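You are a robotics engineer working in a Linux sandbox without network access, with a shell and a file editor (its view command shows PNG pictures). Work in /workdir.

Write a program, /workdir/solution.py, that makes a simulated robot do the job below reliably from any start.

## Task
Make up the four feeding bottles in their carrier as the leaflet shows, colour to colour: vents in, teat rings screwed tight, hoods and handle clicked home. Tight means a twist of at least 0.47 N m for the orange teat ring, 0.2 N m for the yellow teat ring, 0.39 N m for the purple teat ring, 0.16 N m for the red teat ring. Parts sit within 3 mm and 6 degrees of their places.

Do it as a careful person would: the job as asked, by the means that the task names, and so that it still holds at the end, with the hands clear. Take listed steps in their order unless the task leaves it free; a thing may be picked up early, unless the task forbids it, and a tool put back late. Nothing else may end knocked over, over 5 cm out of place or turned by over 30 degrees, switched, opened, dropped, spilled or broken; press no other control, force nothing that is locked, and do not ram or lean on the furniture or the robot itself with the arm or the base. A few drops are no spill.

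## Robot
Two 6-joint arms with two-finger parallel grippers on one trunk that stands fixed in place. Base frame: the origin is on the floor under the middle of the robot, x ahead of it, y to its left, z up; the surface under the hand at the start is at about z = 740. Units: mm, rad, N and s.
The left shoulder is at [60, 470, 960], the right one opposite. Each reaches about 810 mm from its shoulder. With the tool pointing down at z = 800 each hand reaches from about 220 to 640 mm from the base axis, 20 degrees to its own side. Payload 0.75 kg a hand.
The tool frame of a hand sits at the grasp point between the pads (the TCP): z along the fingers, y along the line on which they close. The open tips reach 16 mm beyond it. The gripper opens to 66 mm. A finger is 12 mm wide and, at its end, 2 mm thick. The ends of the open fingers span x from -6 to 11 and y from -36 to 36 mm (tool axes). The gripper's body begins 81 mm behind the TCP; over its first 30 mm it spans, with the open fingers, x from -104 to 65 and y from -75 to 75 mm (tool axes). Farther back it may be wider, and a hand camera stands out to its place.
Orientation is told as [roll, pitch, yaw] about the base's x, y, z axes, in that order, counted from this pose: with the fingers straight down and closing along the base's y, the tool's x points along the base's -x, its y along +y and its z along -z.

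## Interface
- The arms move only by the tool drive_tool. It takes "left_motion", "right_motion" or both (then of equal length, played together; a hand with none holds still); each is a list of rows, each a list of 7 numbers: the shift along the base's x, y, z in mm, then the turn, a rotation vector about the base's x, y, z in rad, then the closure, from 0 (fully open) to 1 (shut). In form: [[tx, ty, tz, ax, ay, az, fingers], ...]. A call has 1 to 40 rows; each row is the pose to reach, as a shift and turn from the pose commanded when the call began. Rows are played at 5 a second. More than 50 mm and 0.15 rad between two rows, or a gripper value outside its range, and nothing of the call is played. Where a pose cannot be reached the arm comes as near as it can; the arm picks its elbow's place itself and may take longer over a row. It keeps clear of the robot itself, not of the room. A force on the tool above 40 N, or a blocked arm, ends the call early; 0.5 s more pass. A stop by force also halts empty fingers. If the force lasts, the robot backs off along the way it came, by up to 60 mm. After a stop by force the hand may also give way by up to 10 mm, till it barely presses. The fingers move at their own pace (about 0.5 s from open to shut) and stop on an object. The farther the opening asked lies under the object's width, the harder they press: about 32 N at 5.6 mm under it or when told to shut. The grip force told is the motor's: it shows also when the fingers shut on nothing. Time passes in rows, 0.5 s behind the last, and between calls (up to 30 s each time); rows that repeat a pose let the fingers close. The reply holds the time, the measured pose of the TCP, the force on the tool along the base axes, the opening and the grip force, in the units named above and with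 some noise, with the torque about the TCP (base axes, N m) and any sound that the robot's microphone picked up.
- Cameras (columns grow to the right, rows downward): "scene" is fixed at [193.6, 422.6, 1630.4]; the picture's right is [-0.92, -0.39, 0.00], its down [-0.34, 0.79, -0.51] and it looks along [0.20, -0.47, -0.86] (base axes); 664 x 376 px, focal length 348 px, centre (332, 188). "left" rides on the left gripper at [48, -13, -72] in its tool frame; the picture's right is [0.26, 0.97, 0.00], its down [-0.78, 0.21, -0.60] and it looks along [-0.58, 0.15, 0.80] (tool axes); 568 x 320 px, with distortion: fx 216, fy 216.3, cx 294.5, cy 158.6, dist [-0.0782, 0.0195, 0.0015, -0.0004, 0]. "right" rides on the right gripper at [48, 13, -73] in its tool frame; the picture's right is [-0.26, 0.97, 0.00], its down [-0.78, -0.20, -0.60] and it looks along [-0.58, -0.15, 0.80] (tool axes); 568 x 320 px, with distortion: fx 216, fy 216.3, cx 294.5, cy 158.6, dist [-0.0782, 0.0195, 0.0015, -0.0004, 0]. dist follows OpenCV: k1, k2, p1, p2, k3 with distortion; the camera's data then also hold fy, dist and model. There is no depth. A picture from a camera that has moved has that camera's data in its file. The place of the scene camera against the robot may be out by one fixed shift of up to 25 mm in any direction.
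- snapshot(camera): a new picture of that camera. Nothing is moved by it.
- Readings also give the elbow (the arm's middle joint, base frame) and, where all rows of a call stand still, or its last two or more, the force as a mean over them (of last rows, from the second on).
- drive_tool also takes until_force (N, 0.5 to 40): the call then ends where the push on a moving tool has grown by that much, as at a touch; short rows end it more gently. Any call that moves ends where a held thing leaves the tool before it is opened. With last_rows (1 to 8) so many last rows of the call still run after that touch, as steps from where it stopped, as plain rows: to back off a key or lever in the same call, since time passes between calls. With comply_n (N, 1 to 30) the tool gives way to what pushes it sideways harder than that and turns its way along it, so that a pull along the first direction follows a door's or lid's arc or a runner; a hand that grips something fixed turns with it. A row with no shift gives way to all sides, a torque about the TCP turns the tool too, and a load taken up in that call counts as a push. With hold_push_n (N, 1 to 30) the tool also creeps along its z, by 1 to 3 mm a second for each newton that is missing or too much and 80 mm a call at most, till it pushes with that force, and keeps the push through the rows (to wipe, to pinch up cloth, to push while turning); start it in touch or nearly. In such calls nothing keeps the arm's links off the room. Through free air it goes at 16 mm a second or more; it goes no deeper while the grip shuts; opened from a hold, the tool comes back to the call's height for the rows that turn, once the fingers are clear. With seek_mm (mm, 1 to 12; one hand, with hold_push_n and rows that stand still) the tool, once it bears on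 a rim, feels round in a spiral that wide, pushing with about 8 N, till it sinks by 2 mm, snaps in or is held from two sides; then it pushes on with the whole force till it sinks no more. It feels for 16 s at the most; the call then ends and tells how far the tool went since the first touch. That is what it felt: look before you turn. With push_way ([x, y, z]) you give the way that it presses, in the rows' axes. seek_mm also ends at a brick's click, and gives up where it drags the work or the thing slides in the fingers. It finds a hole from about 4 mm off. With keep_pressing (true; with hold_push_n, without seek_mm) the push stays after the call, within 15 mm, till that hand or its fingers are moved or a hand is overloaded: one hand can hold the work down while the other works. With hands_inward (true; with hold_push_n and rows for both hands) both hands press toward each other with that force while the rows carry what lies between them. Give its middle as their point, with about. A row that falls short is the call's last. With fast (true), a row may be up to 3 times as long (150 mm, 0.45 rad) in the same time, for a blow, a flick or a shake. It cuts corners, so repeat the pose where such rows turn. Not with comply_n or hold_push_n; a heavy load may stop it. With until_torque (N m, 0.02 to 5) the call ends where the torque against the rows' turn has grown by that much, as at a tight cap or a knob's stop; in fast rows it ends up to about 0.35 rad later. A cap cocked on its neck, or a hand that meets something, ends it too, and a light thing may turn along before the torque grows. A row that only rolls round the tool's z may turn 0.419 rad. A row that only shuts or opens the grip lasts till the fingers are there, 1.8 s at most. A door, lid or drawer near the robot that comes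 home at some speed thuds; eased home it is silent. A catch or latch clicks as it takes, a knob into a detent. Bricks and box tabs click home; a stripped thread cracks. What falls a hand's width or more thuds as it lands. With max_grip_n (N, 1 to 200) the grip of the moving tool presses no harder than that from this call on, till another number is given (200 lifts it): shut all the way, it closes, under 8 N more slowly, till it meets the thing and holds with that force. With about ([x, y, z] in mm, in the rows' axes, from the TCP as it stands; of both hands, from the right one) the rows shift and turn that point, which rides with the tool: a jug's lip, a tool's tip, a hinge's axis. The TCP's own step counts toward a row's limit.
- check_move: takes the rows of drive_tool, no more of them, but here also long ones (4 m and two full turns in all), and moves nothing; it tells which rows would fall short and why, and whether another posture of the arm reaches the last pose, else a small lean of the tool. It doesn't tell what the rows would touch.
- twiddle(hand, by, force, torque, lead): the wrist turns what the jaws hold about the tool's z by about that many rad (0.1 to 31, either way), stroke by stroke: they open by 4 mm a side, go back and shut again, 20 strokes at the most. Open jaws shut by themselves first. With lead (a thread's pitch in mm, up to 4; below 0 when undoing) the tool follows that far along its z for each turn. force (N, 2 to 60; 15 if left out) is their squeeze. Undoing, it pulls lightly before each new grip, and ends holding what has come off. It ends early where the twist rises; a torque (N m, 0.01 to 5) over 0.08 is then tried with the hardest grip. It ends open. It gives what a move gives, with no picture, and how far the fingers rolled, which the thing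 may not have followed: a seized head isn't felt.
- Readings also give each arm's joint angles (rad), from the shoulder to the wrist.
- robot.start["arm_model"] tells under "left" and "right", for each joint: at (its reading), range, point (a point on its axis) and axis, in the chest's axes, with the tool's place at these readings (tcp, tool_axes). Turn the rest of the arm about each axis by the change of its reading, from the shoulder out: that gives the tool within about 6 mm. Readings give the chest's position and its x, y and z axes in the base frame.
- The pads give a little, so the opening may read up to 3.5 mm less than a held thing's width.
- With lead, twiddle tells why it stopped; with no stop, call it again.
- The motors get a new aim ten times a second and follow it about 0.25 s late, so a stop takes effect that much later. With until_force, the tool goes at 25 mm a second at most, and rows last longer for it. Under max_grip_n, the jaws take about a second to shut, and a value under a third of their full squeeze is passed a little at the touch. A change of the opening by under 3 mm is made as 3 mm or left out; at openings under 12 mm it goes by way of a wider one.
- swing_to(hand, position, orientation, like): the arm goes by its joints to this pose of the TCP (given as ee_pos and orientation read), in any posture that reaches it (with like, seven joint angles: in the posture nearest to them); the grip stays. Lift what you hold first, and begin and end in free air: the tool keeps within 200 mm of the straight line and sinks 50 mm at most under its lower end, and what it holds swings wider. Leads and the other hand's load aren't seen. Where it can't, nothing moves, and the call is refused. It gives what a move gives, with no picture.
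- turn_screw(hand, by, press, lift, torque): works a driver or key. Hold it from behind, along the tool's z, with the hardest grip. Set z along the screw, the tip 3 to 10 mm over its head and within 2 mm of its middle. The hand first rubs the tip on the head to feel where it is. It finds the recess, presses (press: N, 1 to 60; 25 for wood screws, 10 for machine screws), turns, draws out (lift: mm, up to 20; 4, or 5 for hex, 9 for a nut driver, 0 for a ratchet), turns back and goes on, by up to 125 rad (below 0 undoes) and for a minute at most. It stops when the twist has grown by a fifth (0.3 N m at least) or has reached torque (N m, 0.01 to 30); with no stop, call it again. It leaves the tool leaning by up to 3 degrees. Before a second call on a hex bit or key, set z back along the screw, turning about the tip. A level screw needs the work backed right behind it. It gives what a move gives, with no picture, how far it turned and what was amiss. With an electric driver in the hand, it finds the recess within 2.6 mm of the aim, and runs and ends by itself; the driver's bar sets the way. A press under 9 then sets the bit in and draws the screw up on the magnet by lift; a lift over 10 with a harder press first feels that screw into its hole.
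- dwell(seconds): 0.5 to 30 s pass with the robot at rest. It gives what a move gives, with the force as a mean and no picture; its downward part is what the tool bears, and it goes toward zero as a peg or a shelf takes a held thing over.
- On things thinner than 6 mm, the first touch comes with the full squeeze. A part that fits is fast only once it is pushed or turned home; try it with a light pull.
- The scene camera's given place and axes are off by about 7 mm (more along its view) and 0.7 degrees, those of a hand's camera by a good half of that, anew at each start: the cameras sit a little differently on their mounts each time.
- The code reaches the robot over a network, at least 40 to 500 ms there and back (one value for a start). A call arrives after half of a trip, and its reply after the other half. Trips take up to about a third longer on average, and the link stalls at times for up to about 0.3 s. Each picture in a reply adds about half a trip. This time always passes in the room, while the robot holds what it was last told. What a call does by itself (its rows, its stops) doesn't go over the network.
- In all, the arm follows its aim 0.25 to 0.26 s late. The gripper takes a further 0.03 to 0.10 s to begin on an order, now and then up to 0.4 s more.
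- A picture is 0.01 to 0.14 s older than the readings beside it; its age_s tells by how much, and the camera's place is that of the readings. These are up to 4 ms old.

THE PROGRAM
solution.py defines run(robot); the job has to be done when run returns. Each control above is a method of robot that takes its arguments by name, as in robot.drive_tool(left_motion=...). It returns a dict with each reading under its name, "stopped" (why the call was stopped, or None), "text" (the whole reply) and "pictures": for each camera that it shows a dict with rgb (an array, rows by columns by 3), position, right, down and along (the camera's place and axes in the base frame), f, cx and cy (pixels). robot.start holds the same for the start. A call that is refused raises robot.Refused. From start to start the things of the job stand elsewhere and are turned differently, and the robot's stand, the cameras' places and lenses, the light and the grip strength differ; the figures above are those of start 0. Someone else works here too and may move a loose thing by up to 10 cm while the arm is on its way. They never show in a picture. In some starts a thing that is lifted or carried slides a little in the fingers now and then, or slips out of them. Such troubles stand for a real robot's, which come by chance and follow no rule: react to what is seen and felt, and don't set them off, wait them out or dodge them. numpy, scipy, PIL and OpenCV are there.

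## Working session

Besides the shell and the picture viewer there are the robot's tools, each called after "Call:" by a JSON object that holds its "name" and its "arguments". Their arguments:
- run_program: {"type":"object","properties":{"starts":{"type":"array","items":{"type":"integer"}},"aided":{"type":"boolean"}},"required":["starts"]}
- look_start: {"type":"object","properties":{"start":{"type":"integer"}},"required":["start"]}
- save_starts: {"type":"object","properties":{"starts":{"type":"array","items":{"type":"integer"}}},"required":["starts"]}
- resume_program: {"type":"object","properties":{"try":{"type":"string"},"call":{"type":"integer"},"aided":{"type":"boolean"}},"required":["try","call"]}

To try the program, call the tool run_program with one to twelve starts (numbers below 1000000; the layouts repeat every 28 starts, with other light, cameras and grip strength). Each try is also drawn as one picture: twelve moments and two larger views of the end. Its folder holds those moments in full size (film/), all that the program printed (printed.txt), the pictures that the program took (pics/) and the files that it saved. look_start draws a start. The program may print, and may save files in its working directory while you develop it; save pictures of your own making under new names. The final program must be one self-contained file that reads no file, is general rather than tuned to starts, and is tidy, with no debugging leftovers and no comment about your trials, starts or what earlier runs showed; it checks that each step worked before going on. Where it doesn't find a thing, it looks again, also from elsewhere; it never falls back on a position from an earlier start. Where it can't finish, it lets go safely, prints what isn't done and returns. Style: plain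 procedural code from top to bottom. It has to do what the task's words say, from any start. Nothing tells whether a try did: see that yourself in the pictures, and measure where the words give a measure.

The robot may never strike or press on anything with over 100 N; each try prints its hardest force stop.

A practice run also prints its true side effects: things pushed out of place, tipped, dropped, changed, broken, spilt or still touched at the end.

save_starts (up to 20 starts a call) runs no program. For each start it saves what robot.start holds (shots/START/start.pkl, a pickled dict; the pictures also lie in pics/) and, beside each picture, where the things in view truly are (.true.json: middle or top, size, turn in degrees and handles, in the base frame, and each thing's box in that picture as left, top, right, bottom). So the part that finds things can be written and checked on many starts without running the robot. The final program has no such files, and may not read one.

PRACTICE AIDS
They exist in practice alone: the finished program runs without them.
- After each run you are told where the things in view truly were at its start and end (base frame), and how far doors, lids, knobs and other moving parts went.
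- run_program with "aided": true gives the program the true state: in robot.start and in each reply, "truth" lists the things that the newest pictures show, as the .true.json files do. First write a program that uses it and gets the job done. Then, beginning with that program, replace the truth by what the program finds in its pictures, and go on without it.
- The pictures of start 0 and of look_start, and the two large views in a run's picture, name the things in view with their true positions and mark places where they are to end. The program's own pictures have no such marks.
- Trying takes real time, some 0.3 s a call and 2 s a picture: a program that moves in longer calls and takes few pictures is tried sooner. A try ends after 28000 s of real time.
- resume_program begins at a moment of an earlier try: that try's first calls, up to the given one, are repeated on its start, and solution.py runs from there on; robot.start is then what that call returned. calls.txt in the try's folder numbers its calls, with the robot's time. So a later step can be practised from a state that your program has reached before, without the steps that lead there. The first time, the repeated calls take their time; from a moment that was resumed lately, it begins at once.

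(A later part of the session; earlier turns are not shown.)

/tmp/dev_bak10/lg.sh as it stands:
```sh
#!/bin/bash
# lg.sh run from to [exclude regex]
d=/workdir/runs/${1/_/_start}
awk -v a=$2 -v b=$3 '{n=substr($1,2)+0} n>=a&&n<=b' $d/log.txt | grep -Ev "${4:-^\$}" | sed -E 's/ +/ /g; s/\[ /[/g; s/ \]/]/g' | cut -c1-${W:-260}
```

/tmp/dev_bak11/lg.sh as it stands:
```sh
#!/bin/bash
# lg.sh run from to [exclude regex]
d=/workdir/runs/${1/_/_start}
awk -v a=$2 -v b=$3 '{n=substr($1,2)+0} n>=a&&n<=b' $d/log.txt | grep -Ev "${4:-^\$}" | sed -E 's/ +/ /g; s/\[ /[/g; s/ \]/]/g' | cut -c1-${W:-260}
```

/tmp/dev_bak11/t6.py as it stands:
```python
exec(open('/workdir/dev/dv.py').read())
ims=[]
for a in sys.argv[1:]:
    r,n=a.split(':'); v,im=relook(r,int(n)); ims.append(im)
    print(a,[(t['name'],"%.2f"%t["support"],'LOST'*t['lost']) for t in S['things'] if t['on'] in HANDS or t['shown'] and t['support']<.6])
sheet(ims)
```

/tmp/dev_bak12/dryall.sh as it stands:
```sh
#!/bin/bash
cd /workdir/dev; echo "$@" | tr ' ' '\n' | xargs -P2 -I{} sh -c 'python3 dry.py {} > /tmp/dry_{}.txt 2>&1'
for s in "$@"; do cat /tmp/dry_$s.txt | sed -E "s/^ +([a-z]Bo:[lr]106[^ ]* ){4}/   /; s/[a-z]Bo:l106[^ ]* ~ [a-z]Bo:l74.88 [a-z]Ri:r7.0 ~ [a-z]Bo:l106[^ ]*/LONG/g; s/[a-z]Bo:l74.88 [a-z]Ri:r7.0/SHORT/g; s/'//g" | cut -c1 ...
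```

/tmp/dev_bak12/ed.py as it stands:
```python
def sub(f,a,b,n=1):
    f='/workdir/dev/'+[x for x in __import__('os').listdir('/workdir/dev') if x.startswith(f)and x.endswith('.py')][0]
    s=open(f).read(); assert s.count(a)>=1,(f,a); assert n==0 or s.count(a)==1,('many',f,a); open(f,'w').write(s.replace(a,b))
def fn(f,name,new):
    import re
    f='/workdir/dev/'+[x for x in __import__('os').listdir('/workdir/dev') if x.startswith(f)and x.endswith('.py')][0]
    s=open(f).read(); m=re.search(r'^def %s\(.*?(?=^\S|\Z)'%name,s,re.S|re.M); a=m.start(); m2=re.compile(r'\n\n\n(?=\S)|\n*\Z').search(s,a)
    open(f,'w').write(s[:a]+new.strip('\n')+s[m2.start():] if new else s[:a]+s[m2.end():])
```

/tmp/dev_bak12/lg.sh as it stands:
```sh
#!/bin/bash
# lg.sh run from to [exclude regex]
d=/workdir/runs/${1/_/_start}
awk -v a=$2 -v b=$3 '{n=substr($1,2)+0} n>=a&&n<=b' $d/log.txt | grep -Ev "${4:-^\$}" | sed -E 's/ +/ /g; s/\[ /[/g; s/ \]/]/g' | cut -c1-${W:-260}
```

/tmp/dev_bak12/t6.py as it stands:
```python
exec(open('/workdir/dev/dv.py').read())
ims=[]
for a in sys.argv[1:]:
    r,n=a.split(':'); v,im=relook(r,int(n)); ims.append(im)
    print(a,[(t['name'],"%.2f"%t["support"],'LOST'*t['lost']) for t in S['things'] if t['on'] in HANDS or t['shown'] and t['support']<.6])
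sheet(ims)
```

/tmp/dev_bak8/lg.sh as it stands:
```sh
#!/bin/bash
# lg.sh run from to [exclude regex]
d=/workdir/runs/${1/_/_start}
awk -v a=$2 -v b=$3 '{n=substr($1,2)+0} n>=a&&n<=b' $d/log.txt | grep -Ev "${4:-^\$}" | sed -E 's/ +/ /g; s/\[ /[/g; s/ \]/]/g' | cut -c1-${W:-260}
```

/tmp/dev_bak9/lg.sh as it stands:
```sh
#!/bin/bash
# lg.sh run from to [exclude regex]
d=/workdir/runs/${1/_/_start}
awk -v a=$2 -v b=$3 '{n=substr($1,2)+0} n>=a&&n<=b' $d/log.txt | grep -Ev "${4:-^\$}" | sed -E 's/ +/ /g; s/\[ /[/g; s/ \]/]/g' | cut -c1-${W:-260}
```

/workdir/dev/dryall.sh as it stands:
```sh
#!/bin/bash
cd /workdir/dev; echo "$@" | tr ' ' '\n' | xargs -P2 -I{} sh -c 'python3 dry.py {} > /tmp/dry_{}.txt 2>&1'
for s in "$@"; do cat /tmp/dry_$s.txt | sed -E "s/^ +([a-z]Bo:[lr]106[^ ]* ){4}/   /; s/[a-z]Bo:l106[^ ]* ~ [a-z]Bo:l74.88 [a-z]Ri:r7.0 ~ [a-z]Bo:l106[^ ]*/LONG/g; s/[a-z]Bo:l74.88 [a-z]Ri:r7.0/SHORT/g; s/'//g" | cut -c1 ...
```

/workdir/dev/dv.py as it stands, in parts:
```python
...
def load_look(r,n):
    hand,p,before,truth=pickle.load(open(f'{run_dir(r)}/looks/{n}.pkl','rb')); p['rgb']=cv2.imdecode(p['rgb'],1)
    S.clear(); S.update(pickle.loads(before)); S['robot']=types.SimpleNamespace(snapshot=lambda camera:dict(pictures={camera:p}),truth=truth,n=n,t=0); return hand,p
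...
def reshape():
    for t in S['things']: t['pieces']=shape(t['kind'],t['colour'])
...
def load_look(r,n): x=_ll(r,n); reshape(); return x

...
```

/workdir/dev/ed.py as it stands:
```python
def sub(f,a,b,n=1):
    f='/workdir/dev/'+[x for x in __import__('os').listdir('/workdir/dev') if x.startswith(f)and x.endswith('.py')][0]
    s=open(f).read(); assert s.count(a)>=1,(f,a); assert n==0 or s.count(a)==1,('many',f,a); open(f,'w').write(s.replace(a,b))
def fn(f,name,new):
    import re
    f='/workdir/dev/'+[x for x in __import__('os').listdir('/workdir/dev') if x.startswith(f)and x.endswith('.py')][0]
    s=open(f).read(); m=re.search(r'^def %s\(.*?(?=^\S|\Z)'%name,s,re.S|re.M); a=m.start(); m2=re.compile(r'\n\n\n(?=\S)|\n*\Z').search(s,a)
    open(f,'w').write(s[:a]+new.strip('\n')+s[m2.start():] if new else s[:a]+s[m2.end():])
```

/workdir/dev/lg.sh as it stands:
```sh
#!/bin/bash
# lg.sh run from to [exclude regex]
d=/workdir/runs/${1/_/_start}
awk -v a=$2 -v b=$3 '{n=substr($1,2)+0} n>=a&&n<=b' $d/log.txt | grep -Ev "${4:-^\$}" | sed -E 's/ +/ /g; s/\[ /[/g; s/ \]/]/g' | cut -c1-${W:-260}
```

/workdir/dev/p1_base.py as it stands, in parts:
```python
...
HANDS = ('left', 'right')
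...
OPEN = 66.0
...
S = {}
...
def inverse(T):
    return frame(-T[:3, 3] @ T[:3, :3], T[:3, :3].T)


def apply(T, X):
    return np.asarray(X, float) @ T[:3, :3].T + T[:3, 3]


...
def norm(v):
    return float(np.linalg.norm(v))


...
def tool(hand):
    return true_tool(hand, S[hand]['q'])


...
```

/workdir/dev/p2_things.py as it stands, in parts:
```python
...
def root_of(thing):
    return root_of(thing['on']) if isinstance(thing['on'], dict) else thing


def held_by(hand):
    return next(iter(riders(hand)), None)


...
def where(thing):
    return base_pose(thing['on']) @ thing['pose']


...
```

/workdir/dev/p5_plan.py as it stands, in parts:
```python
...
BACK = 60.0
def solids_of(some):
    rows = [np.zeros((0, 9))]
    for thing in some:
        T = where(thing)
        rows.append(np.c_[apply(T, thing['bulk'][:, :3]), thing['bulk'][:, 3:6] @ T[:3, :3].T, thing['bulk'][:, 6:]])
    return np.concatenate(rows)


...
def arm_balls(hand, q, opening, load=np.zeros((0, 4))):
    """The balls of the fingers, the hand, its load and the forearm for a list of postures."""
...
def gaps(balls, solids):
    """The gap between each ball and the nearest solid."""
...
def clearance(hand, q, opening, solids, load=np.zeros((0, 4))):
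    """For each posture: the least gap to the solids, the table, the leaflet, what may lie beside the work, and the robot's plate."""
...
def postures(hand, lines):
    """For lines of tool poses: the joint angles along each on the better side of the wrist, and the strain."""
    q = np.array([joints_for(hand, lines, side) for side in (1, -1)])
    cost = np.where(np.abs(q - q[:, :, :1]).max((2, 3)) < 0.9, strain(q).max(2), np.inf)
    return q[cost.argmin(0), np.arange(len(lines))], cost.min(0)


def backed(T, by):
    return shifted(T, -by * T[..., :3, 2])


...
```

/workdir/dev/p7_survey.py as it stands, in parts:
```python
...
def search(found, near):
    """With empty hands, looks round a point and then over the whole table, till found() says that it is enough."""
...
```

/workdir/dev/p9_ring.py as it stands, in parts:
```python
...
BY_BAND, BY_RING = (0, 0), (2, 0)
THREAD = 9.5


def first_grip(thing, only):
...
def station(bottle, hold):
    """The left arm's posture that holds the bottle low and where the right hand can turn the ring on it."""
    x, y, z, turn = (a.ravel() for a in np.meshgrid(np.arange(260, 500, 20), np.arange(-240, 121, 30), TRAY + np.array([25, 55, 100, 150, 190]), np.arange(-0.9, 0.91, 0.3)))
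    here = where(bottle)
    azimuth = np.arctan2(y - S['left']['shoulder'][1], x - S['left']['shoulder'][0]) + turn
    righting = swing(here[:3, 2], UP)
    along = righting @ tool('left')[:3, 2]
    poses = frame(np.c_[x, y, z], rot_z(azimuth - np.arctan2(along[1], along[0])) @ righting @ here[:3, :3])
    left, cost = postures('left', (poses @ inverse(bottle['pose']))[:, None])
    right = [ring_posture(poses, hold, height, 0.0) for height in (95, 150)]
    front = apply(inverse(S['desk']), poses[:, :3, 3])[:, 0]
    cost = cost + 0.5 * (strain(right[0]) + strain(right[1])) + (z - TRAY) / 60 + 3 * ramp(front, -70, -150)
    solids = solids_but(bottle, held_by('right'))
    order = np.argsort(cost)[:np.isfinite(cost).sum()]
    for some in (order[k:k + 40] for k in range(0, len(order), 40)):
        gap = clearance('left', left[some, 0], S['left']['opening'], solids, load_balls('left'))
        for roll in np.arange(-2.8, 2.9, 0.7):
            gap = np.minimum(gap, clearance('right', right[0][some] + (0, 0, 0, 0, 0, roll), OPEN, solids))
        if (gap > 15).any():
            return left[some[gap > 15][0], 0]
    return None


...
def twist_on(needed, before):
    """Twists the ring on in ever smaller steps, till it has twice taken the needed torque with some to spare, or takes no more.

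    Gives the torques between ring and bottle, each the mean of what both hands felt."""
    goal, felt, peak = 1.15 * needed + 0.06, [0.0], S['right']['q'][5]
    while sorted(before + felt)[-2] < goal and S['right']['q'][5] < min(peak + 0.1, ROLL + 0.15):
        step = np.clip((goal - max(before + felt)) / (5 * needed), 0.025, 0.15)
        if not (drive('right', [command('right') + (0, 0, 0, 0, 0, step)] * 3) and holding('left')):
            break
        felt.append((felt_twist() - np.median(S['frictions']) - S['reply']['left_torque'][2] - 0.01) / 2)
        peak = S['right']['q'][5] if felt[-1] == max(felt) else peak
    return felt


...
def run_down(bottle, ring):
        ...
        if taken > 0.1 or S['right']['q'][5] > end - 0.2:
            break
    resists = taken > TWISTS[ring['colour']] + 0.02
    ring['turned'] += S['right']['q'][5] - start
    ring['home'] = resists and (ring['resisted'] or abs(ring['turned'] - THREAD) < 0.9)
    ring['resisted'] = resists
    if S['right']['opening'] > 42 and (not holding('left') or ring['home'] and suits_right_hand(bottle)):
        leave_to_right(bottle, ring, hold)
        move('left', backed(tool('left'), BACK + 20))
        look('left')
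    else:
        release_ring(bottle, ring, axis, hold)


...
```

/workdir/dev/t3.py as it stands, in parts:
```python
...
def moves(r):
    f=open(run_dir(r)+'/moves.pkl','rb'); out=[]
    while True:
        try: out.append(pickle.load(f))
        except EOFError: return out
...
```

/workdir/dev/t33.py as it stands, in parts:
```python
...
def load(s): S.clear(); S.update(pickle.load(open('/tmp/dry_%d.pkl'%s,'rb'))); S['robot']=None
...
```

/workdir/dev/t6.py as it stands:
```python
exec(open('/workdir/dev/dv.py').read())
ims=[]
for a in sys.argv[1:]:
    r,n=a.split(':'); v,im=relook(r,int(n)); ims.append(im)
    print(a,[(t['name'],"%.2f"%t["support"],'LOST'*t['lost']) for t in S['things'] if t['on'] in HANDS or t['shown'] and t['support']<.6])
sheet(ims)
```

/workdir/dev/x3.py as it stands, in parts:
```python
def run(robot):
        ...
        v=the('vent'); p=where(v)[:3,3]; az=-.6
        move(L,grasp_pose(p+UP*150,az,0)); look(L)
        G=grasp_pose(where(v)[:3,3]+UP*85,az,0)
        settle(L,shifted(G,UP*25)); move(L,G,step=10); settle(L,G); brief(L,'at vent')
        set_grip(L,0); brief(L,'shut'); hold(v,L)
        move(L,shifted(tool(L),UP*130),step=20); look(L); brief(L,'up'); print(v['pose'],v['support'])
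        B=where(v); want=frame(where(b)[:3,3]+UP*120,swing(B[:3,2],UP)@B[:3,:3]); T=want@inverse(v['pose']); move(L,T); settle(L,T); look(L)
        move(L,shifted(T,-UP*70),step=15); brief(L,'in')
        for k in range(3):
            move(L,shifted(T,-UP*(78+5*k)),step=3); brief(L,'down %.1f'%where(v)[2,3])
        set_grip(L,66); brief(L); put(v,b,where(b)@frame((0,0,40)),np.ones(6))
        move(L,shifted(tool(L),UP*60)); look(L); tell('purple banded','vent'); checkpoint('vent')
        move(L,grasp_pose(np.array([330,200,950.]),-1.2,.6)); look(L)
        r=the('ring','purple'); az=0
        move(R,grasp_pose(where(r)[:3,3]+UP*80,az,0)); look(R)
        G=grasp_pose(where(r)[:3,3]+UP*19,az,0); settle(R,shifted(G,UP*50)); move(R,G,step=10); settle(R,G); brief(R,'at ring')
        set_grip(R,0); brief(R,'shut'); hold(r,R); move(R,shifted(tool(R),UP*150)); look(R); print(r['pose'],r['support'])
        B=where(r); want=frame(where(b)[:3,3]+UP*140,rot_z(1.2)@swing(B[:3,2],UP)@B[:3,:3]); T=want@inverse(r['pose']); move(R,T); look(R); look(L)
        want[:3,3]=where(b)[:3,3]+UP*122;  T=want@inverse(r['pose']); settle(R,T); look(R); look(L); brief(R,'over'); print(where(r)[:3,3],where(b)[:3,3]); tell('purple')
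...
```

```bash
cd /workdir/dev; cat > car.py <<'E'
# car.py run : true carrier motion over the looks
import sys,glob,pickle,os,numpy as np
r=sys.argv[1].replace('_','_start'); last=None
for n in sorted(int(os.path.basename(f)[:-4]) for f in glob.glob(f'/workdir/runs/{r}/looks/*.pkl')):
    tr=pickle.load(open(f'/workdir/runs/{r}/looks/{n}.pkl','rb'))[3]
    c=[u for u in tr or [] if 'carrier' in u['name']]
    if c:
        v=np.r_[c[0]['centre'][:2],c[0].get('turn',c[0].get('yaw',0))]
        if last is None or np.abs(v-last).max()>2.5: print(n,v.round(1)); last=v
E
python3 car.py 044_211; python3 - <<'E'
import pickle
print(pickle.load(open('/workdir/runs/044_start211/looks/2.pkl','rb'))[3][0])
E
```

```text
2 [369.  29.  -4.]
354 [357.  43. -13.]
{'name': 'bottle carrier', 'centre': [369.0, 29.0, 758.0], 'size': [176.0, 176.0, 36.0], 'yaw': -4.0, 'tilt': 0, 'foot_top_z': [740.0, 776.0]}
```

```bash
cd /workdir/dev; python3 - <<'E'
import glob,re
for col in ('red','yellow'):
  for f in sorted(glob.glob('/workdir/runs/04[34]_*/log.txt')):
    L=open(f).read().split('\n')
    for i,l in enumerate(L):
        if 'tighten '+col in l:
            q0=re.search(r'q5 (\S+)',L[i-1]); out=[]
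            for m in L[i+1:]:
                if 'taken' in m: break
                g=re.search(r'twist (\S+) q5 (\S+) left (\S+)',m)
                if g: out.append('%.2f@%.2f'%((float(g[1])-.11-float(g[3]))/2,float(g[2])-float(q0[1])))
            print(col[0],' '.join(out),end=' | ')
  print()
E
W=170 ./lg.sh 044_211 335 360 'settle|lower'
```

```text
r 0.18@0.12 0.24@0.20 0.26@0.23 0.22@0.26 0.29@0.28 | r 0.18@0.13 0.24@0.21 0.26@0.24 0.27@0.25 | r 0.28@0.13 0.29@0.15 | r 0.21@0.12 0.25@0.16 0.29@0.18 | r 0.22@0.12 0.23@0.14 0.24@0.17 0.26@0.19 0.24@0.22 0.27@0.24 | r 0.13@0.13 0.25@0.26 0.25@0.29 | r 0.01@0.12 0.30@0.26 0.48@0.28 | r 0.20@0.12 0.21@0.17 0.24@0.22 0.24@0.24 0.27@0.27 0.26@0.29 | r 0.17@0.13 0.24@0.20 0.23@0.23 0.27@0.26 0.26@0.28 | r 0.18@0.13 0.23@0.21 0.25@0.24 0.26@0.25 0.29@0.28 | r 0.20@0.11 0.19@0.19 0.23@0.25 0.23@0.29 0.28@0.31 0.26@0.34 | r 0.23@0.12 0.24@0.14 0.28@0.17 0.27@0.20 | r 0.22@0.13 0.29@0.16 0.26@0.18 | r 0.20@0.12 0.23@0.19 0.24@0.22 0.27@0.25 0.27@0.28 | r 0.46@0.11 0.65@0.13 | r 0.25@0.12 0.27@0.14 0.27@0.17 | r 0.20@0.12 0.24@0.17 0.27@0.19 | r 0.21@0.12 0.22@0.18 0.28@0.21 0.29@0.23 | r 0.14@0.13 0.19@0.27 0.24@0.35 0.26@0.37 0.26@0.39 | r 0.21@0.13 0.23@0.17 0.22@0.20 0.30@0.21 0.24@0.24 0.28@0.26 | r 0.18@0.13 0.22@0.22 0.22@0.27 0.27@0.31 0.25@0.34 0.27@0.36 | r 0.20@0.12 0.23@0.18 0.27@0.21 0.28@0.23 | r 0.17@0.12 0.19@0.21 0.25@0.28 0.28@0.31 | r 0.21@0.13 0.21@0.17 0.26@0.20 0.25@0.23 | r 0.24@0.12 0.23@0.15 0.23@0.18 0.24@0.19 0.28@0.22 0.26@0.25 | 
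y 0.26@0.12 0.24@0.15 0.26@0.19 0.28@0.22 0.32@0.25 0.31@0.28 | y 0.25@0.12 0.28@0.17 0.30@0.19 0.29@0.22 0.33@0.24 0.35@0.26 | y 0.20@0.12 0.32@0.20 0.36@0.23 | y 0.49@0.12 0.74@0.13 | y 0.31@0.12 0.30@0.14 | y 0.18@0.12 0.25@0.23 0.27@0.27 0.29@0.29 0.34@0.32 | y 0.27@0.12 0.27@0.14 0.27@0.17 0.26@0.19 0.29@0.22 0.31@0.24 | y 0.21@0.12 0.25@0.21 0.33@0.24 0.32@0.27 | y 0.30@0.12 0.31@0.15 | y 0.24@0.13 0.26@0.18 0.30@0.22 0.29@0.25 0.32@0.27 0.33@0.29 | y 0.21@0.12 0.27@0.21 0.29@0.24 0.30@0.27 0.31@0.29 0.32@0.31 | y 0.20@0.12 0.27@0.22 0.28@0.24 0.29@0.27 0.34@0.30 0.32@0.31 | y 0.17@0.13 0.27@0.24 0.27@0.26 0.25@0.29 0.29@0.31 0.28@0.34 0.29@0.36 | y 0.06@0.13 0.01@0.28 | y 0.26@0.11 0.29@0.15 0.30@0.17 0.34@0.20 0.30@0.23 0.34@0.25 | y 0.26@0.12 0.24@0.15 0.28@0.18 0.29@0.21 0.28@0.24 0.34@0.26 | y 0.34@0.12 0.34@0.14 | y 0.28@0.12 0.28@0.14 0.25@0.17 0.32@0.19 0.32@0.21 | y 0.32@0.12 0.33@0.15 | y 0.18@0.12 0.24@0.24 0.37@0.30 0.32@0.32 | y 0.21@0.12 0.22@0.19 0.26@0.26 0.30@0.30 0.30@0.32 | y 0.04@0.13 0.02@0.28 | y 0.29@0.13 0.34@0.15 0.33@0.17 | y 0.22@0.12 0.25@0.19 0.27@0.23 0.30@0.25 0.30@0.27 | y 0.22@0.12 0.25@0.19 0.28@0.23 0.29@0.25 0.30@0.28 0.32@0.30 | y 0.19@0.12 0.27@0.22 0.24@0.25 0.29@0.26 0.22@0.29 0.33@0.32 | y 0.02@0.13 0.04@0.28 0.04@0.44 | y 0.19@0.13 0.25@0.22 0.24@0.28 0.31@0.32 0.30@0.35 | 
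[335 450] look l 0.2s ok2 rB*6(-1,1,1|0)
[335 450] run_down red bottle red ring
[337 454] look r 0.3s ok12 rR9(-1,1,2|0) rB*8(-1,0,1|0)
[341 460] shut r 47.6 7.7
[342 469] !! drive stopped in row 29 (right hand): the torque grew by the amount asked; the commanded pose is now the measured one
[342 469] turn [0.8 1.5 105.6] -> [-2.9 -2. 101.5] q5 0.88 False
[342 469] tighten red bottle red ring [0. 0. 16.]
[344 472] twist 0.34 q5 1.00 left -0.25 [-3.3 -1.8 117.4] 46.4
[345 473] twist 0.31 q5 1.03 left -0.25 [-3.6 -1.8 117.4] 46.4
[346 474] twist 0.33 q5 1.06 left -0.24 [-3.8 -1.6 117.5] 46.4
[347 475] twist 0.35 q5 1.07 left -0.24 [-3.7 -1.6 117.3] 46.4
[348 477] twist 0.39 q5 1.10 left -0.27 [-3.7 -1.5 117.4] 46.4
[349 478] twist 0.34 q5 1.13 left -0.29 [-3.8 -1.4 117.4] 46.4
[349 478] taken 0.27 red ring
[349 478] leave_to_right red bottle red ring [0. 0. 16.]
[352 480] look l 0.2s ok1 rR4 rB*6(-1,1,0|1)
[354 482] look l 0.2s ok2 pB0(23,-30,-4|-13) C0(12,-13,0|0) rB*7(-1,1,0|1) oB0(4,-19,0|0) yB0(6,-6,0|0) V0(26,-35,-3|-13) V0(4,-18,0|0) V0(6,-6,0|0)
[354 482] put_down left
[354 482] seat_bottle red bottle
[354 482] place right carrier [45. -45. 6.] False
[354 482] rest left
[356 487] !! swing
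[360 494] look r 0.3s ok9 rB*8(0,-1,1|0)
```

```bash
cd /workdir/dev; cat > t17.py <<'E'
exec(open('/workdir/dev/dv.py').read())
for n in (352,354):
    load_look('044_211',n); b=held_by('right')
    T=tool('left'); print(n,T[:3,3],T[:3,2],S['left']['q'])
    for t in S['things']:
        g=clearance('left',S['left']['q'][None],OPEN,solids_of([t]))[0]
        if g<25: print('  ',t['name'],round(g,1))
E
python3 t17.py; python3 t6.py 044_211:337 044_211:352 044_211:354 044_211:360
```

```text
352 [ 413.79 -124.08  909.19] [ 0.51 -0.86 -0.05] [ 1.06  0.86  1.42 -0.08 -0.64  0.02]
   red ring 16.6
   purple bottle 21.0
   red bottle 5.8
   orange bottle 12.8
   vent 17.0
   vent 9.3
354 [376.79 -53.26 906.1 ] [ 0.53 -0.85 -0.06] [ 1.06  0.68  1.82 -0.05 -0.84  0.02]
   purple bottle -7.9
   orange bottle 22.6
   vent -6.8
   vent 19.2
044_211:337 [('red bottle', '0.83', '')]
044_211:352 [('red ring', '0.49', ''), ('red bottle', '0.61', '')]
044_211:354 [('red bottle', '0.73', ''), ('vent', '0.00', '')]
044_211:360 [('red bottle', '0.89', '')]
```

View /workdir/v/a.png

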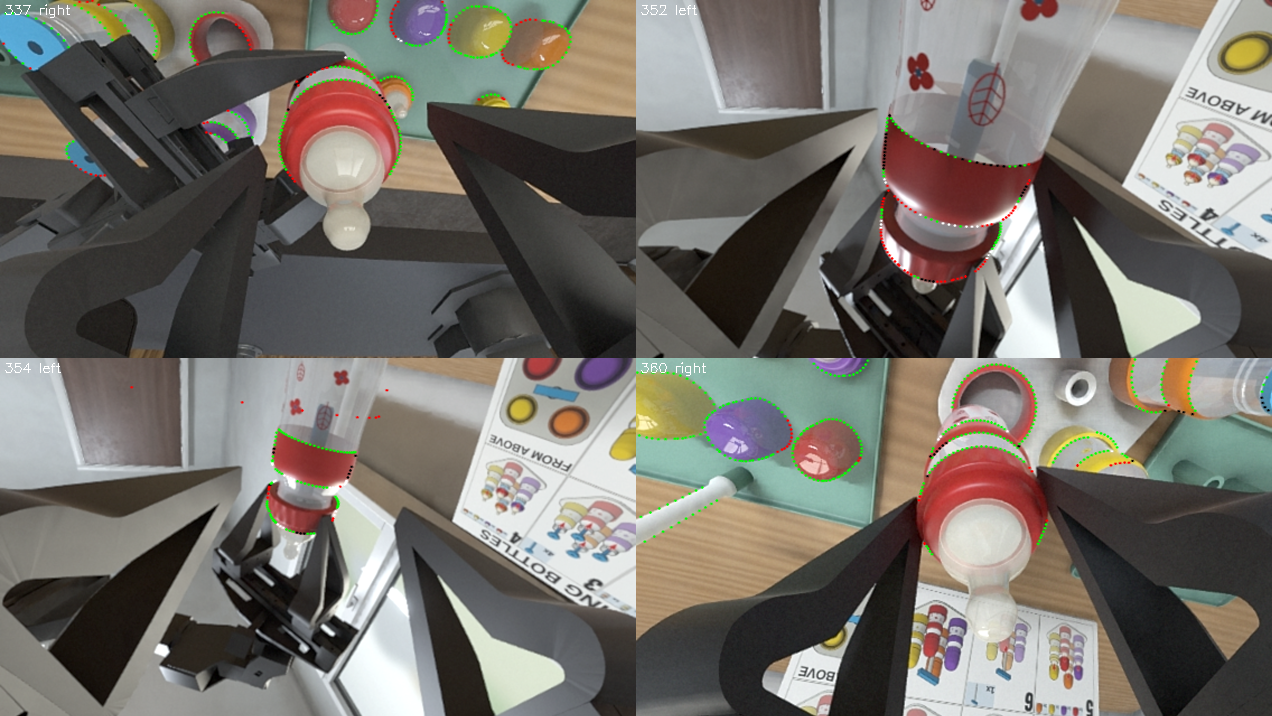

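```bash
cd /workdir/dev; cat > audit.py <<'E'
# audit.py batch part : moves whose measured end posture overlaps a thing in the model (state of the last look before)
exec(open('/workdir/dev/dv.py').read())
import collections
for d in sorted(glob.glob(f'/workdir/runs/{sys.argv[1]}_*'))[int(sys.argv[2])::2]:
    f=open(d+'/moves.pkl','rb'); M=[]
    while True:
        try: M.append(pickle.load(f))
        except EOFError: break
    ns=np.array(sorted(int(os.path.basename(x)[:-4]) for x in glob.glob(d+'/looks/*.pkl'))); out=[]; cur=None
    for m in M:
        nx=ns[ns>m['n']]
        if not len(nx): continue
        if cur!=nx[0]: cur=nx[0]; S.clear(); S.update(pickle.loads(pickle.load(open(f'{d}/looks/{cur}.pkl','rb'))[2]))
        h=m['hand']; q=np.linspace(m['q0'],m['q'],4)[1:] if len(m['path'])<12 and m['by']!='travel' else m['q'][None]
        balls=arm_balls(h,q,OPEN); body=balls[:,28:].reshape(-1,4)
        for t in S['things']:
            if root_of(t)['on'] in HANDS or t['lost']: continue
            g=gaps(body,solids_of([t])).min()
            if g<0: out.append(f"{m['n']} {h[0]} {m['by']} {t['name']} {g:.0f}")
    print(d[-12:],'; '.join(out)[:600])
E
(python3 audit.py 044 0 & python3 audit.py 044 1; wait; python3 audit.py 043 0 & python3 audit.py 043 1; wait)
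```

```text
044_start201 302 l g vent -1; 327 l g purple bottle -9; 327 l g vent -12; 327 l g orange bottle -0; 363 l g purple bottle -11; 363 l g vent -14; 363 l g orange bottle -3; 428 l g yellow ring -10; 428 l g purple bottle -12; 428 l g vent -13; 428 l g red bottle -9; 428 l g vent -13; 466 l g yellow ring -13; 466 l g purple bottle -19; 466 l g vent -20; 466 l g red bottle -15; 466 l g vent -19; 633 l g red ring -22; 633 l g red bottle -19; 633 l g vent -18; 667 l g red ring -24; 667 l g red bottle -23; 667 l g vent -16; 692 r g handle -17; 715 l g red ring -0
044_start203 332 l g purple bottle -12; 332 l g vent -11; 413 l g purple bottle -16; 413 l g orange bottle -6; 413 l g vent -10; 413 l g vent -20; 449 l g purple bottle -22; 449 l g orange bottle -12; 449 l g vent -13; 449 l g vent -25; 513 l g red ring -4; 550 l g red ring -7; 569 l g left tray -6; 591 l g red ring -22; 591 l g red bottle -28; 591 l g vent -22; 626 l g red ring -23; 626 l g red bottle -23; 626 l g vent -22; 723 r g red ring -4
044_start205 339 l g vent -9; 339 l g orange bottle -6; 375 l g vent -7; 375 l g orange bottle -6; 472 l g vent -6; 472 l g orange bottle -7; 504 l run_down vent -10; 504 l run_down orange bottle -9; 583 l g vent -3; 583 l g orange bottle -6; 705 r g handle -26; 726 r g purple ring -2; 737 r g purple ring -9; 772 r g handle -21
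044_start207 407 l g yellow bottle -24; 407 l g vent -19; 515 l g orange ring -9; 549 l g orange ring -10; 549 l g orange bottle -0; 549 l g vent -3; 593 r g handle -19; 661 r g purple ring -17; 687 r g handle -26; 699 r g handle -13; 762 r g handle -14; 775 r g handle -19
044_start209 339 l g orange bottle -12; 339 l g vent -9; 376 l g orange bottle -15; 376 l g vent -9; 469 l g orange bottle -14; 469 l g yellow bottle -6; 469 l g vent -18; 469 l g vent -10; 586 l g purple ring -7; 703 r g handle -17; 729 r g handle -22; 741 r g handle -25; 777 r g red ring -5
044_start211 318 l g yellow bottle -15; 318 l g vent -8; 353 l run_down purple bottle -15; 353 l run_down vent -15; 395 l g vent -1; 435 l g vent -2; 499 l g red ring -26; 499 l g yellow ring -25; 499 l g red bottle -23; 499 l g orange bottle -44; 499 l g yellow bottle -38; 499 l g vent -23; 499 l g vent -48; 499 l g vent -21; 529 l run_down red ring -6; 529 l run_down red bottle -2; 529 l run_down orange bottle -22; 529 l run_down vent -1; 529 l run_down vent -24; 594 l g purple ring -33; 594 l g purple bottle -11; 594 l g vent -14; 603 l g red ring -12; 603 l g yellow ring -22; 603 l g purple ring -5; 60
044_start200 38 l g orange bottle -0; 38 l g yellow bottle -8; 348 l g vent -4; 348 l g orange bottle -8; 384 l g vent -11; 384 l g orange bottle -17; 486 l g vent -21; 486 l g orange bottle -20; 648 l g purple ring -4; 648 l g vent -1; 648 l g orange bottle -2; 726 l g purple ring -9; 726 l g purple bottle -3; 726 l g vent -5; 726 l g orange bottle -3; 742 l let_go left tray -3; 845 r g handle -19; 871 r g purple ring -9; 883 r g red ring -8; 917 r g handle -12; 976 r g handle -6
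044_start202 303 l g yellow bottle -0; 303 l g vent -2; 360 l g purple bottle -6; 360 l g vent -4; 440 l g purple bottle -23; 440 l g vent -19; 472 l run_down purple bottle -0; 472 l run_down vent -1; 517 l g red ring -19; 555 l g red ring -15; 555 l g vent -10; 555 l g red bottle -6; 690 r g handle -22; 699 r g handle -11; 736 r g red ring -2
044_start204 317 l g purple bottle -5; 317 l g vent -8; 317 l g red bottle -1; 317 l g vent -5; 352 l g purple bottle -10; 352 l g vent -14; 352 l g red bottle -7; 352 l g orange bottle -0; 352 l g vent -11; 352 l g vent -5; 411 l g yellow ring -15; 411 l g purple bottle -24; 411 l g vent -26; 411 l g red bottle -16; 411 l g vent -1; 411 l g vent -19; 447 l g yellow ring -19; 447 l g purple bottle -26; 447 l g vent -27; 447 l g red bottle -23; 447 l g yellow bottle -5; 447 l g vent -9; 447 l g vent -28; 513 l g orange ring -14; 513 l g yellow ring -4; 513 l g purple bottle -38; 513 l g vent -37; 513 l g or
044_start206 340 l g purple bottle -3; 340 l g red bottle -47; 340 l g yellow bottle -10; 340 l g vent -3; 340 l g vent -42; 419 l g purple bottle -1; 419 l g red bottle -43; 419 l g yellow bottle -21; 419 l g vent -13; 419 l g vent -38; 480 l g orange ring -22; 480 l g red bottle -48; 480 l g orange bottle -12; 480 l g yellow bottle -23; 480 l g vent -16; 480 l g vent -26; 480 l g vent -51; 521 l g orange ring -25; 521 l g red bottle -52; 521 l g orange bottle -17; 521 l g yellow bottle -28; 521 l g vent -21; 521 l g vent -25; 521 l g vent -52; 588 l g orange ring -15; 588 l g purple ring -14; 588 l g pur
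044_start208 546 l g orange bottle -9; 546 l g vent -7; 582 l g orange bottle -11; 582 l g vent -6; 607 l let_go left tray -1; 610 l g left tray -4; 716 r g handle -24; 737 r g purple ring -1; 764 r g handle -21; 776 r g handle -25
044_start210 298 l g vent -2; 366 l g vent -0; 469 l g red bottle -3; 469 l g yellow bottle -5; 469 l g vent -2; 469 l g vent -2; 512 l g red bottle -8; 512 l g vent -7; 587 l g red bottle -10; 587 l g vent -11; 644 l g yellow ring -11; 644 l g purple ring -9; 644 l g yellow bottle -1; 644 l g vent -1; 681 l g yellow ring -8; 782 r g handle -10
043_start104 448 l g purple bottle -1; 515 l g purple bottle -3; 608 l g purple bottle -17; 608 l g vent -22; 740 r g handle -11; 752 r g handle -14; 778 r g yellow ring -1; 789 r g yellow ring -2; 813 r g handle -25; 825 r g handle -19
043_start118 316 l g purple bottle -13; 316 l g vent -10; 374 l g purple bottle -17; 374 l g vent -13; 459 l g purple bottle -27; 459 l g vent -23; 488 l run_down purple bottle -8; 488 l run_down vent -13; 537 l g red ring -10; 537 l g vent -2; 586 l g red ring -17; 586 l g purple bottle -3; 586 l g vent -6; 603 l g left tray -7; 628 l g red ring -20; 628 l g vent -9; 628 l g red bottle -15; 669 l g red ring -23; 669 l g vent -6; 669 l g red bottle -13
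043_start127 299 l g yellow bottle -4; 335 l run_down purple bottle -10; 335 l run_down vent -14; 430 l g vent -3; 499 l g red ring -16; 499 l g yellow ring -36; 499 l g red bottle -16; 499 l g vent -10; 499 l g orange bottle -2; 499 l g vent -31; 499 l g vent -1; 499 l g yellow bottle -27; 534 l run_down red ring -7; 534 l run_down red bottle -3; 534 l run_down vent -3; 534 l run_down orange bottle -22; 534 l run_down vent -24; 580 l g purple ring -11; 619 l g purple ring -14; 648 r g handle -7
043_start137 343 l g purple bottle -6; 343 l g vent -9; 379 l g purple bottle -1; 414 l g purple bottle -6; 496 l g purple bottle -17; 496 l g orange bottle -12; 496 l g vent -22; 496 l g vent -16; 529 l run_down purple bottle -19; 529 l run_down vent -20; 624 l g red ring -19; 662 l g red ring -22; 662 l g yellow ring -1; 662 l g vent -3; 676 l g left tray -2; 702 l g orange ring -13; 702 l g red ring -24; 702 l g yellow ring -0; 702 l g vent -18; 702 l g red bottle -27; 702 l g orange bottle -8; 702 l g vent -10; 739 l g orange ring -12; 739 l g red ring -24; 739 l g yellow ring -1; 739 l g vent -23; 739
043_start158 519 r g handle -18; 556 l g orange bottle -7; 556 l g vent -11; 601 l g yellow bottle -23; 601 l g vent -9; 662 l run_down yellow bottle -5; 695 r g handle -10; 706 l g orange ring -11; 707 r g handle -21; 767 r g orange ring -13; 767 r g vent -3; 794 r g handle -22; 805 r g handle -21; 861 r g handle -20; 873 r g handle -21
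/043_start68 563 l g purple ring -14; 563 l g vent -2; 601 l g purple ring -15; 601 l g purple bottle -8; 601 l g vent -11; 601 l g orange bottle -0; 617 l let_go left tray -3; 620 l g left tray -6; 730 r g handle -20; 750 r g handle -27; 761 r g handle -20; 791 r g purple ring -2
043_start105 325 l g vent -1; 325 l g red bottle -9; 371 l g vent -7; 371 l g red bottle -9; 413 l g vent -5; 413 l g red bottle -8; 538 l run_down yellow bottle -25; 538 l run_down vent -29; 590 l g orange ring -12; 590 l g purple ring -18; 590 l g orange bottle -8; 590 l g yellow bottle -8; 590 l g vent -12; 590 l g vent -2; 674 l g orange ring -22; 674 l g purple ring -1; 674 l g orange bottle -23; 674 l g yellow bottle -5; 674 l g vent -10; 674 l g vent -13; 749 l g orange ring -7; 749 l g purple ring -16; 749 l g yellow bottle -5; 749 l g vent -8; 784 l g orange ring -11; 784 l g purple ring -17; 784 
043_start120 310 l g purple bottle -9; 310 l g vent -4; 346 l g purple bottle -11; 346 l g vent -3; 411 l g yellow ring -19; 411 l g purple bottle -22; 411 l g vent -23; 411 l g vent -20; 411 l g red bottle -15; 448 l g yellow ring -20; 448 l g purple bottle -23; 448 l g vent -24; 448 l g vent -23; 448 l g red bottle -19; 448 l g vent -4; 518 l g orange ring -7; 518 l g purple bottle -15; 518 l g vent -14; 518 l g orange bottle -2; 518 l g vent -2; 552 l g orange ring -5; 552 l g purple bottle -18; 552 l g vent -13; 552 l g orange bottle -1; 560 l let_go left tray -0; 616 l g red ring -24; 616 l g vent -21
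043_start128 357 l g yellow bottle -10; 357 l g vent -12; 401 l g yellow bottle -12; 401 l g vent -6; 485 l g yellow bottle -17; 485 l g vent -12; 548 l run_down yellow bottle -18; 548 l run_down vent -21; 600 l g purple ring -0; 600 l g orange ring -24; 600 l g orange bottle -11; 600 l g yellow bottle -4; 600 l g vent -7; 600 l g vent -8; 661 l g purple ring -4; 661 l g orange ring -20; 661 l g orange bottle -17; 661 l g yellow bottle -12; 661 l g vent -9; 661 l g vent -15; 703 l g purple ring -3; 703 l g red ring -20; 703 l g orange ring -22; 703 l g orange bottle -19; 703 l g vent -17; 740 l g purple ri
043_start152 533 l g purple ring -10; 533 l g purple bottle -0; 533 l g vent -4; 533 l g orange bottle -3; 533 l g vent -1; 567 l g purple ring -11; 567 l g purple bottle -7; 567 l g vent -8; 567 l g orange bottle -2; 675 r g handle -24; 708 r pick purple ring -1; 740 r g handle -20; 750 r g handle -24
/043_start58 323 l g orange bottle -44; 323 l g vent -45; 360 l g purple bottle -3; 360 l g carrier -1; 360 l g orange bottle -39; 360 l g vent -35; 360 l g vent -5; 427 l g yellow ring -45; 427 l g yellow bottle -32; 427 l g vent -35; 481 l g yellow ring -47; 481 l g yellow bottle -31; 481 l g vent -34; 554 l g orange ring -28; 554 l g yellow ring -10; 554 l g purple bottle -4; 554 l g orange bottle -23; 554 l g yellow bottle -10; 554 l g vent -4; 554 l g vent -23; 554 l g vent -4; 592 l g orange ring -28; 592 l g yellow ring -7; 592 l g purple bottle -4; 592 l g orange bottle -24; 592 l g yellow bottle -
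/043_start89 288 l g purple bottle -4; 313 l g purple bottle -8; 313 l g vent -10; 313 l g orange bottle -2; 360 l g purple bottle -10; 360 l g vent -2; 360 l g vent -14; 360 l g orange bottle -5; 370 l g purple bottle -1; 370 l g vent -1; 425 l g yellow ring -16; 425 l g purple bottle -6; 425 l g vent -10; 425 l g red bottle -15; 425 l g vent -10; 463 l g yellow ring -14; 463 l g purple bottle -11; 463 l g vent -15; 463 l g red bottle -17; 463 l g vent -11; 634 l g red ring -20; 634 l g red bottle -17; 634 l g vent -16; 674 l g red ring -24; 674 l g red bottle -21; 674 l g vent -17; 704 r g handle -18
```

```bash
cd /workdir/dev; cat > e2.py <<'E'
from ed import *
sub('p9_ring','''THREAD = 9.5
''','''THREAD = 9.5
RETREAT = 50.0
''')
sub('p9_ring','''"""The left arm's posture that holds the bottle low and where the right hand can turn the ring on it."""''','''"""The left arm's posture that holds the bottle low, where the right hand can turn the ring on it and the left one can draw back."""''')
sub('p9_ring','''    left, cost = postures('left', (poses @ inverse(bottle['pose']))[:, None])''','''    left, cost = postures('left', np.stack([backed(poses @ inverse(bottle['pose']), by) for by in (0, RETREAT / 2, RETREAT)], 1))''')
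sub('p9_ring','''        for roll in np.arange(-2.8, 2.9, 0.7):''','''        for k in range(3):
            gap = np.minimum(gap, clearance('left', left[some, k], OPEN, solids))
        for roll in np.arange(-2.8, 2.9, 0.7):''')
sub('p9_ring','''backed(tool('left'), BACK + 20))''','''backed(tool('left'), RETREAT))''')
sub('p9_ring','''/ (5 * needed), 0.025, 0.15)''','''/ (5 * needed), 0.025, min(0.15, 0.6 * needed))''')
E
python3 e2.py; cat dry.py | head -80; W=220 ./dryall.sh 15 21 2 9 2>&1 | tail -30
```

```text
# kinematic dry run of the whole job on true layouts: python3 dry.py [-v] starts...
exec(open('/workdir/dev/dv.py').read())
V='-v' in sys.argv; N={}; EV=[]; CUR=[0]
def cnt(k,n=1): N[k]=N.get(k,0)+n
def layout(s):
    st=pickle.load(open(f'/workdir/shots/{s}/start.pkl','rb')); begin(types.SimpleNamespace(start=st)); S['reply']['stopped']=None
    for t in json.load(open(f'/workdir/shots/{s}/pics/000_scene.true.json'))['things']:
        n=t['name']; c=n.split()[0]; p=np.array(t['centre']); yaw=np.radians(t['yaw'])
        k='carrier' if 'carrier' in n else 'bottle' if 'banded' in n else 'ring' if 'ring' in n else 'hood' if 'hood' in n else 'vent' if 'vent' in n else None
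        if k is None: continue
        if t['tilt']>10: R=rot_z(yaw-np.pi/2)@rot_y(np.radians(t['tilt'])); T=frame(p-37*R[:,2],R)
        else: T=frame((*p[:2],TABLE if k=='carrier' else TRAY),rot_z(yaw))
        add_thing(k,c if c in COLOURS else None,T,np.zeros(6))
    for c in COLOURS:
        if not the('hood',c): o=things('hood')[0]['colour']; add_thing('hood',c,shifted(where(the('ring',c)),where(the('hood',o))[:3,3]-where(the('ring',o))[:3,3]),np.zeros(6))
    trays=[where(add_tray('left',('bottle',),[])),where(add_tray('right',('ring','hood'),[]))]
    add_thing('handle',None,trays[1]@frame((82,0,0)),np.zeros(6))
    across=trays[0][:3,3]-trays[1][:3,3]
    S['desk']=frame((*where(the('carrier'))[:2,3],TRAY),rot_z(np.arctan2(-across[0],across[1])+0.05))
def look(hand):
    cnt('look'); cnt('t',.3)
    for t in S['things']: t['support']=1.; t['shown']=True
def drive(hand,aims,**o):
    cnt('call'); cnt('t',1+.2*len(paced(hand,aims))); S[hand]['q']=aims[-1]+sag(hand,aims[-1]); S[hand]['lag']=np.zeros(6); fingers(hand); return not(o.get('until_torque')==.07)
def follow(hand,path,free=True,**o):
    r=drive(hand,[q-sag(hand,q) for q in path+path[-1:]],**o); S[hand]['q']=np.array(path[-1]) if r else np.array(path[len(path)//2]); return r
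def swing_wrist(hand,q): cnt('swing'); cnt('t',3); S[hand]['q']=q; return True
def fingers(hand):
    o=OPEN*(1-S[hand]['closure']); P=tool(hand)[:3,3]
    if held_by(hand): o=max(o,held_by(hand)['width']-1.5)
    elif o==0 and TARGET[0]: o=TARGET[0]-1.5
    S[hand]['opening']=o
TARGET=[47]
def lean_on(hand,q,f,rows=3): cnt('t',1.7); cnt('call'); S[hand]['q']=q; S['snapped']|=bool(f[2]<-20); return True
def felt_twist(): return .12
def tighten(*a): cnt("t",10); S["right"]["q"]=np.r_[S["right"]["q"][:5],1.0]; return .6
def wrapf(name,pre=None):
    f=globals()[name]
    def g(*a,**k):
        if pre: pre(*a)
        r=f(*a,**k)
        if r is False or r is None: cnt('F'+name); ev('!'+name+'('+','.join(x['name'] if isinstance(x,dict) else x for x in a if isinstance(x,(dict,str)))+')')
        return r
    globals()[name]=g
class Stop(Exception): pass
def ev(s):
    EV.append(s)
    if sum(e[0]=='!' for e in EV)>5 or N.get('pick',0)>33: raise Stop()
    if s[0]=='!' and sum(e[0]=='!' for e in EV)==1: pickle.dump({k:v for k,v in S.items() if k!='robot'},open('/tmp/dry_%d.pkl'%CUR[0],'wb'))
    if V: print(s,flush=True)
def tag(t): return (t['colour'] or '')[:1]+t['kind'][:2].title()
def pre_pick(hand,t,g,a):
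    G=grips_of(t)[g]; TARGET[0]=G[2]; cnt('pick'); c=grip_costs(hand,t,where(t))[g,a]; ev('%s:%s%d/%d%s%s'%(tag(t),hand[0],G[0],round(np.degrees(G[4])),'f'*int(G[5]),'<%.0f>'%c if c>5 else ''))
wrapf('pick',pre_pick); wrapf('place',lambda h,on,s,*c:ev('~') if on is None else None)
for n in('take','route','station','land_ring','approach','confirm','put_down','screw_ring','move'): wrapf(n)
_h=leave_to_right
def leave_to_right(*a): ev('HO'); _h(*a)
_r=run_down
def run_down(*a): TARGET[0]=47; _r(*a)
if __name__=='__main__':
  for s in [int(a) for a in sys.argv[1:] if a[0]!='-']:
    N.clear(); EV.clear(); t0=time.time(); layout(s); CUR[0]=s
    try: work(); [rest(h) for h in HANDS]
    except Stop: pass
    print('==',s,'OK' if not open_steps() else 'OPEN %d'%len(open_steps()),{k:round(v) for k,v in N.items()},'cpu %.0f'%(time.time()-t0)); print('   ',' '.join(EV)[:900],flush=True)
== 15 OK {pick: 23, call: 364, t: 968, look: 189, swing: 10} cpu 67
   Ve:l73/20 Ve:l73/60 Ve:l73/100 Ve:l73/90<8> rBo:l106/20 ~ SHORT HO pBo:l106/0 ~ SHORT HO SHORT SHORT yHo:r14/30 oHo:r14/20 rHo:r14/10 pHo:r14/0 Ha:r187/70f
== 21 OK {pick: 25, call: 388, t: 1026, look: 199, swing: 10} cpu 74
   Ve:l73/20 Ve:l73/0 Ve:l73/90 Ve:l28/80f ~ Ve:l73/70 LONG oBo:l106/0 ~ SHORT HO SHORT SHORT rHo:r14/40f yHo:r14/20f pHo:r14/20f oHo:r14/0 Ha:r187/50f
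== 2 OK {pick: 25, call: 401, t: 1087, look: 199, swing: 16} cpu 77
   Ve:l73/0 Ve:l73/80 Ve:l73/70 Ve:l73/80 LONG SHORT LONG pBo:l74/88<6> pRi:r7/0 oHo:r14/50<6> pHo:l14/30f yHo:r14/30f rHo:r14/20f Ha:r187/50f
== 9 OK {pick: 24, call: 379, t: 995, look: 194, swing: 8} cpu 76
   Ve:l73/50 Ve:l73/50 Ve:r73/40 Ve:l73/80f rBo:r106/30 ~ SHORT ~ rBo:r106/30 pBo:r106/10 ~ SHORT<12> HO SHORT SHORT yHo:r14/40f rHo:r14/30f oHo:r14/20 pHo:r14/10 Ha:r187/50
```

```bash
cd /workdir/dev; cat > knock.py <<'E'
# knock.py batch : things that truly moved while not held
exec(open('/workdir/dev/dv.py').read())
KEY={'carrier':'bottle carrier','bottle':'banded','ring':'teat ring','hood':'hood','vent':'vent'}
for d in sorted(glob.glob(f'/workdir/runs/{sys.argv[1]}_*')):
    last={}; out=[]; pn=0
    for n in sorted(int(os.path.basename(x)[:-4]) for x in glob.glob(d+'/looks/*.pkl')):
        _,_,b,tr=pickle.load(open(f'{d}/looks/{n}.pkl','rb')); S.clear(); S.update(pickle.loads(b)); ev=[]
        for t in S['things']:
            if t['kind'] not in KEY: continue
            k=t['state'].start
            if root_of(t)['on'] in HANDS: last.pop(k,None); continue
            if isinstance(t['on'],dict) and t['kind']!='bottle': continue
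            c=apply(where(t),(0,0,t['bulk'][-1,2]/2)); cand=[u for u in tr or [] if KEY[t['kind']] in u['name'] and (t['colour'] is None or t['colour'] in u['name'])]
            if not cand: continue
            u=min(cand,key=lambda u:norm(c-u['centre']))
            if t['kind']=='vent' and norm(c-u['centre'])>25: continue
            v=np.r_[u['centre'],u['tilt']*.7]
            if k in last and last[k][1]==t['name'] and norm(v-last[k][0])>(4.5 if t['kind']!='bottle' else 6):
                near=min(gaps(arm_balls(h,S[h]['q'][None],S[h]['opening'])[0],solids_of([t])).min() for h in HANDS)
                ev.append('%s%s %.0f%s'%((t['colour'] or '')[:1],t['kind'][0].upper(),norm(v-last[k][0]),'*' if near<25 else ''))
            last[k]=(v,t['name'])
        if ev: out.append(f'{pn}-{n} '+','.join(ev))
        pn=n
    print(d.split('start')[1],'; '.join(out)[:400])
E
(python3 knock.py 044 > /tmp/k1 & python3 knock.py 043 > /tmp/k2; wait); cat /tmp/k1 /tmp/k2
```

```text
200 230-234 V 83*; 555-557 yR 75*
201 182-186 V 66
202 
203 
204 
205 534-536 yR 61*
206 765-770 pH 85; 827-841 rB 7
207 580-582 yH 37
208 
209 797-799 pH 93*
210 
211 352-354 pB 39*,C 18,oB 21*,yB 10; 354-360 pB 13
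104 
105 191-195 V 168; 690-695 pH 9*; 702-710 oH 6,yH 6*,pH 6,yR 6*
118 487-489 pB 41*,C 28,oB 19,yB 29; 489-495 pB 13
120 
127 334-336 C 23,pB 45*,oB 26,yB 11; 336-342 pB 13
128 547-549 pB 26,C 28,rB 20,yB 41*; 564-571 yB 15
137 166-169 V 87,V 219; 528-530 C 26,pB 42*,oB 18,yB 25; 542-548 pB 17
152 
158 
58 
68 
89 
```

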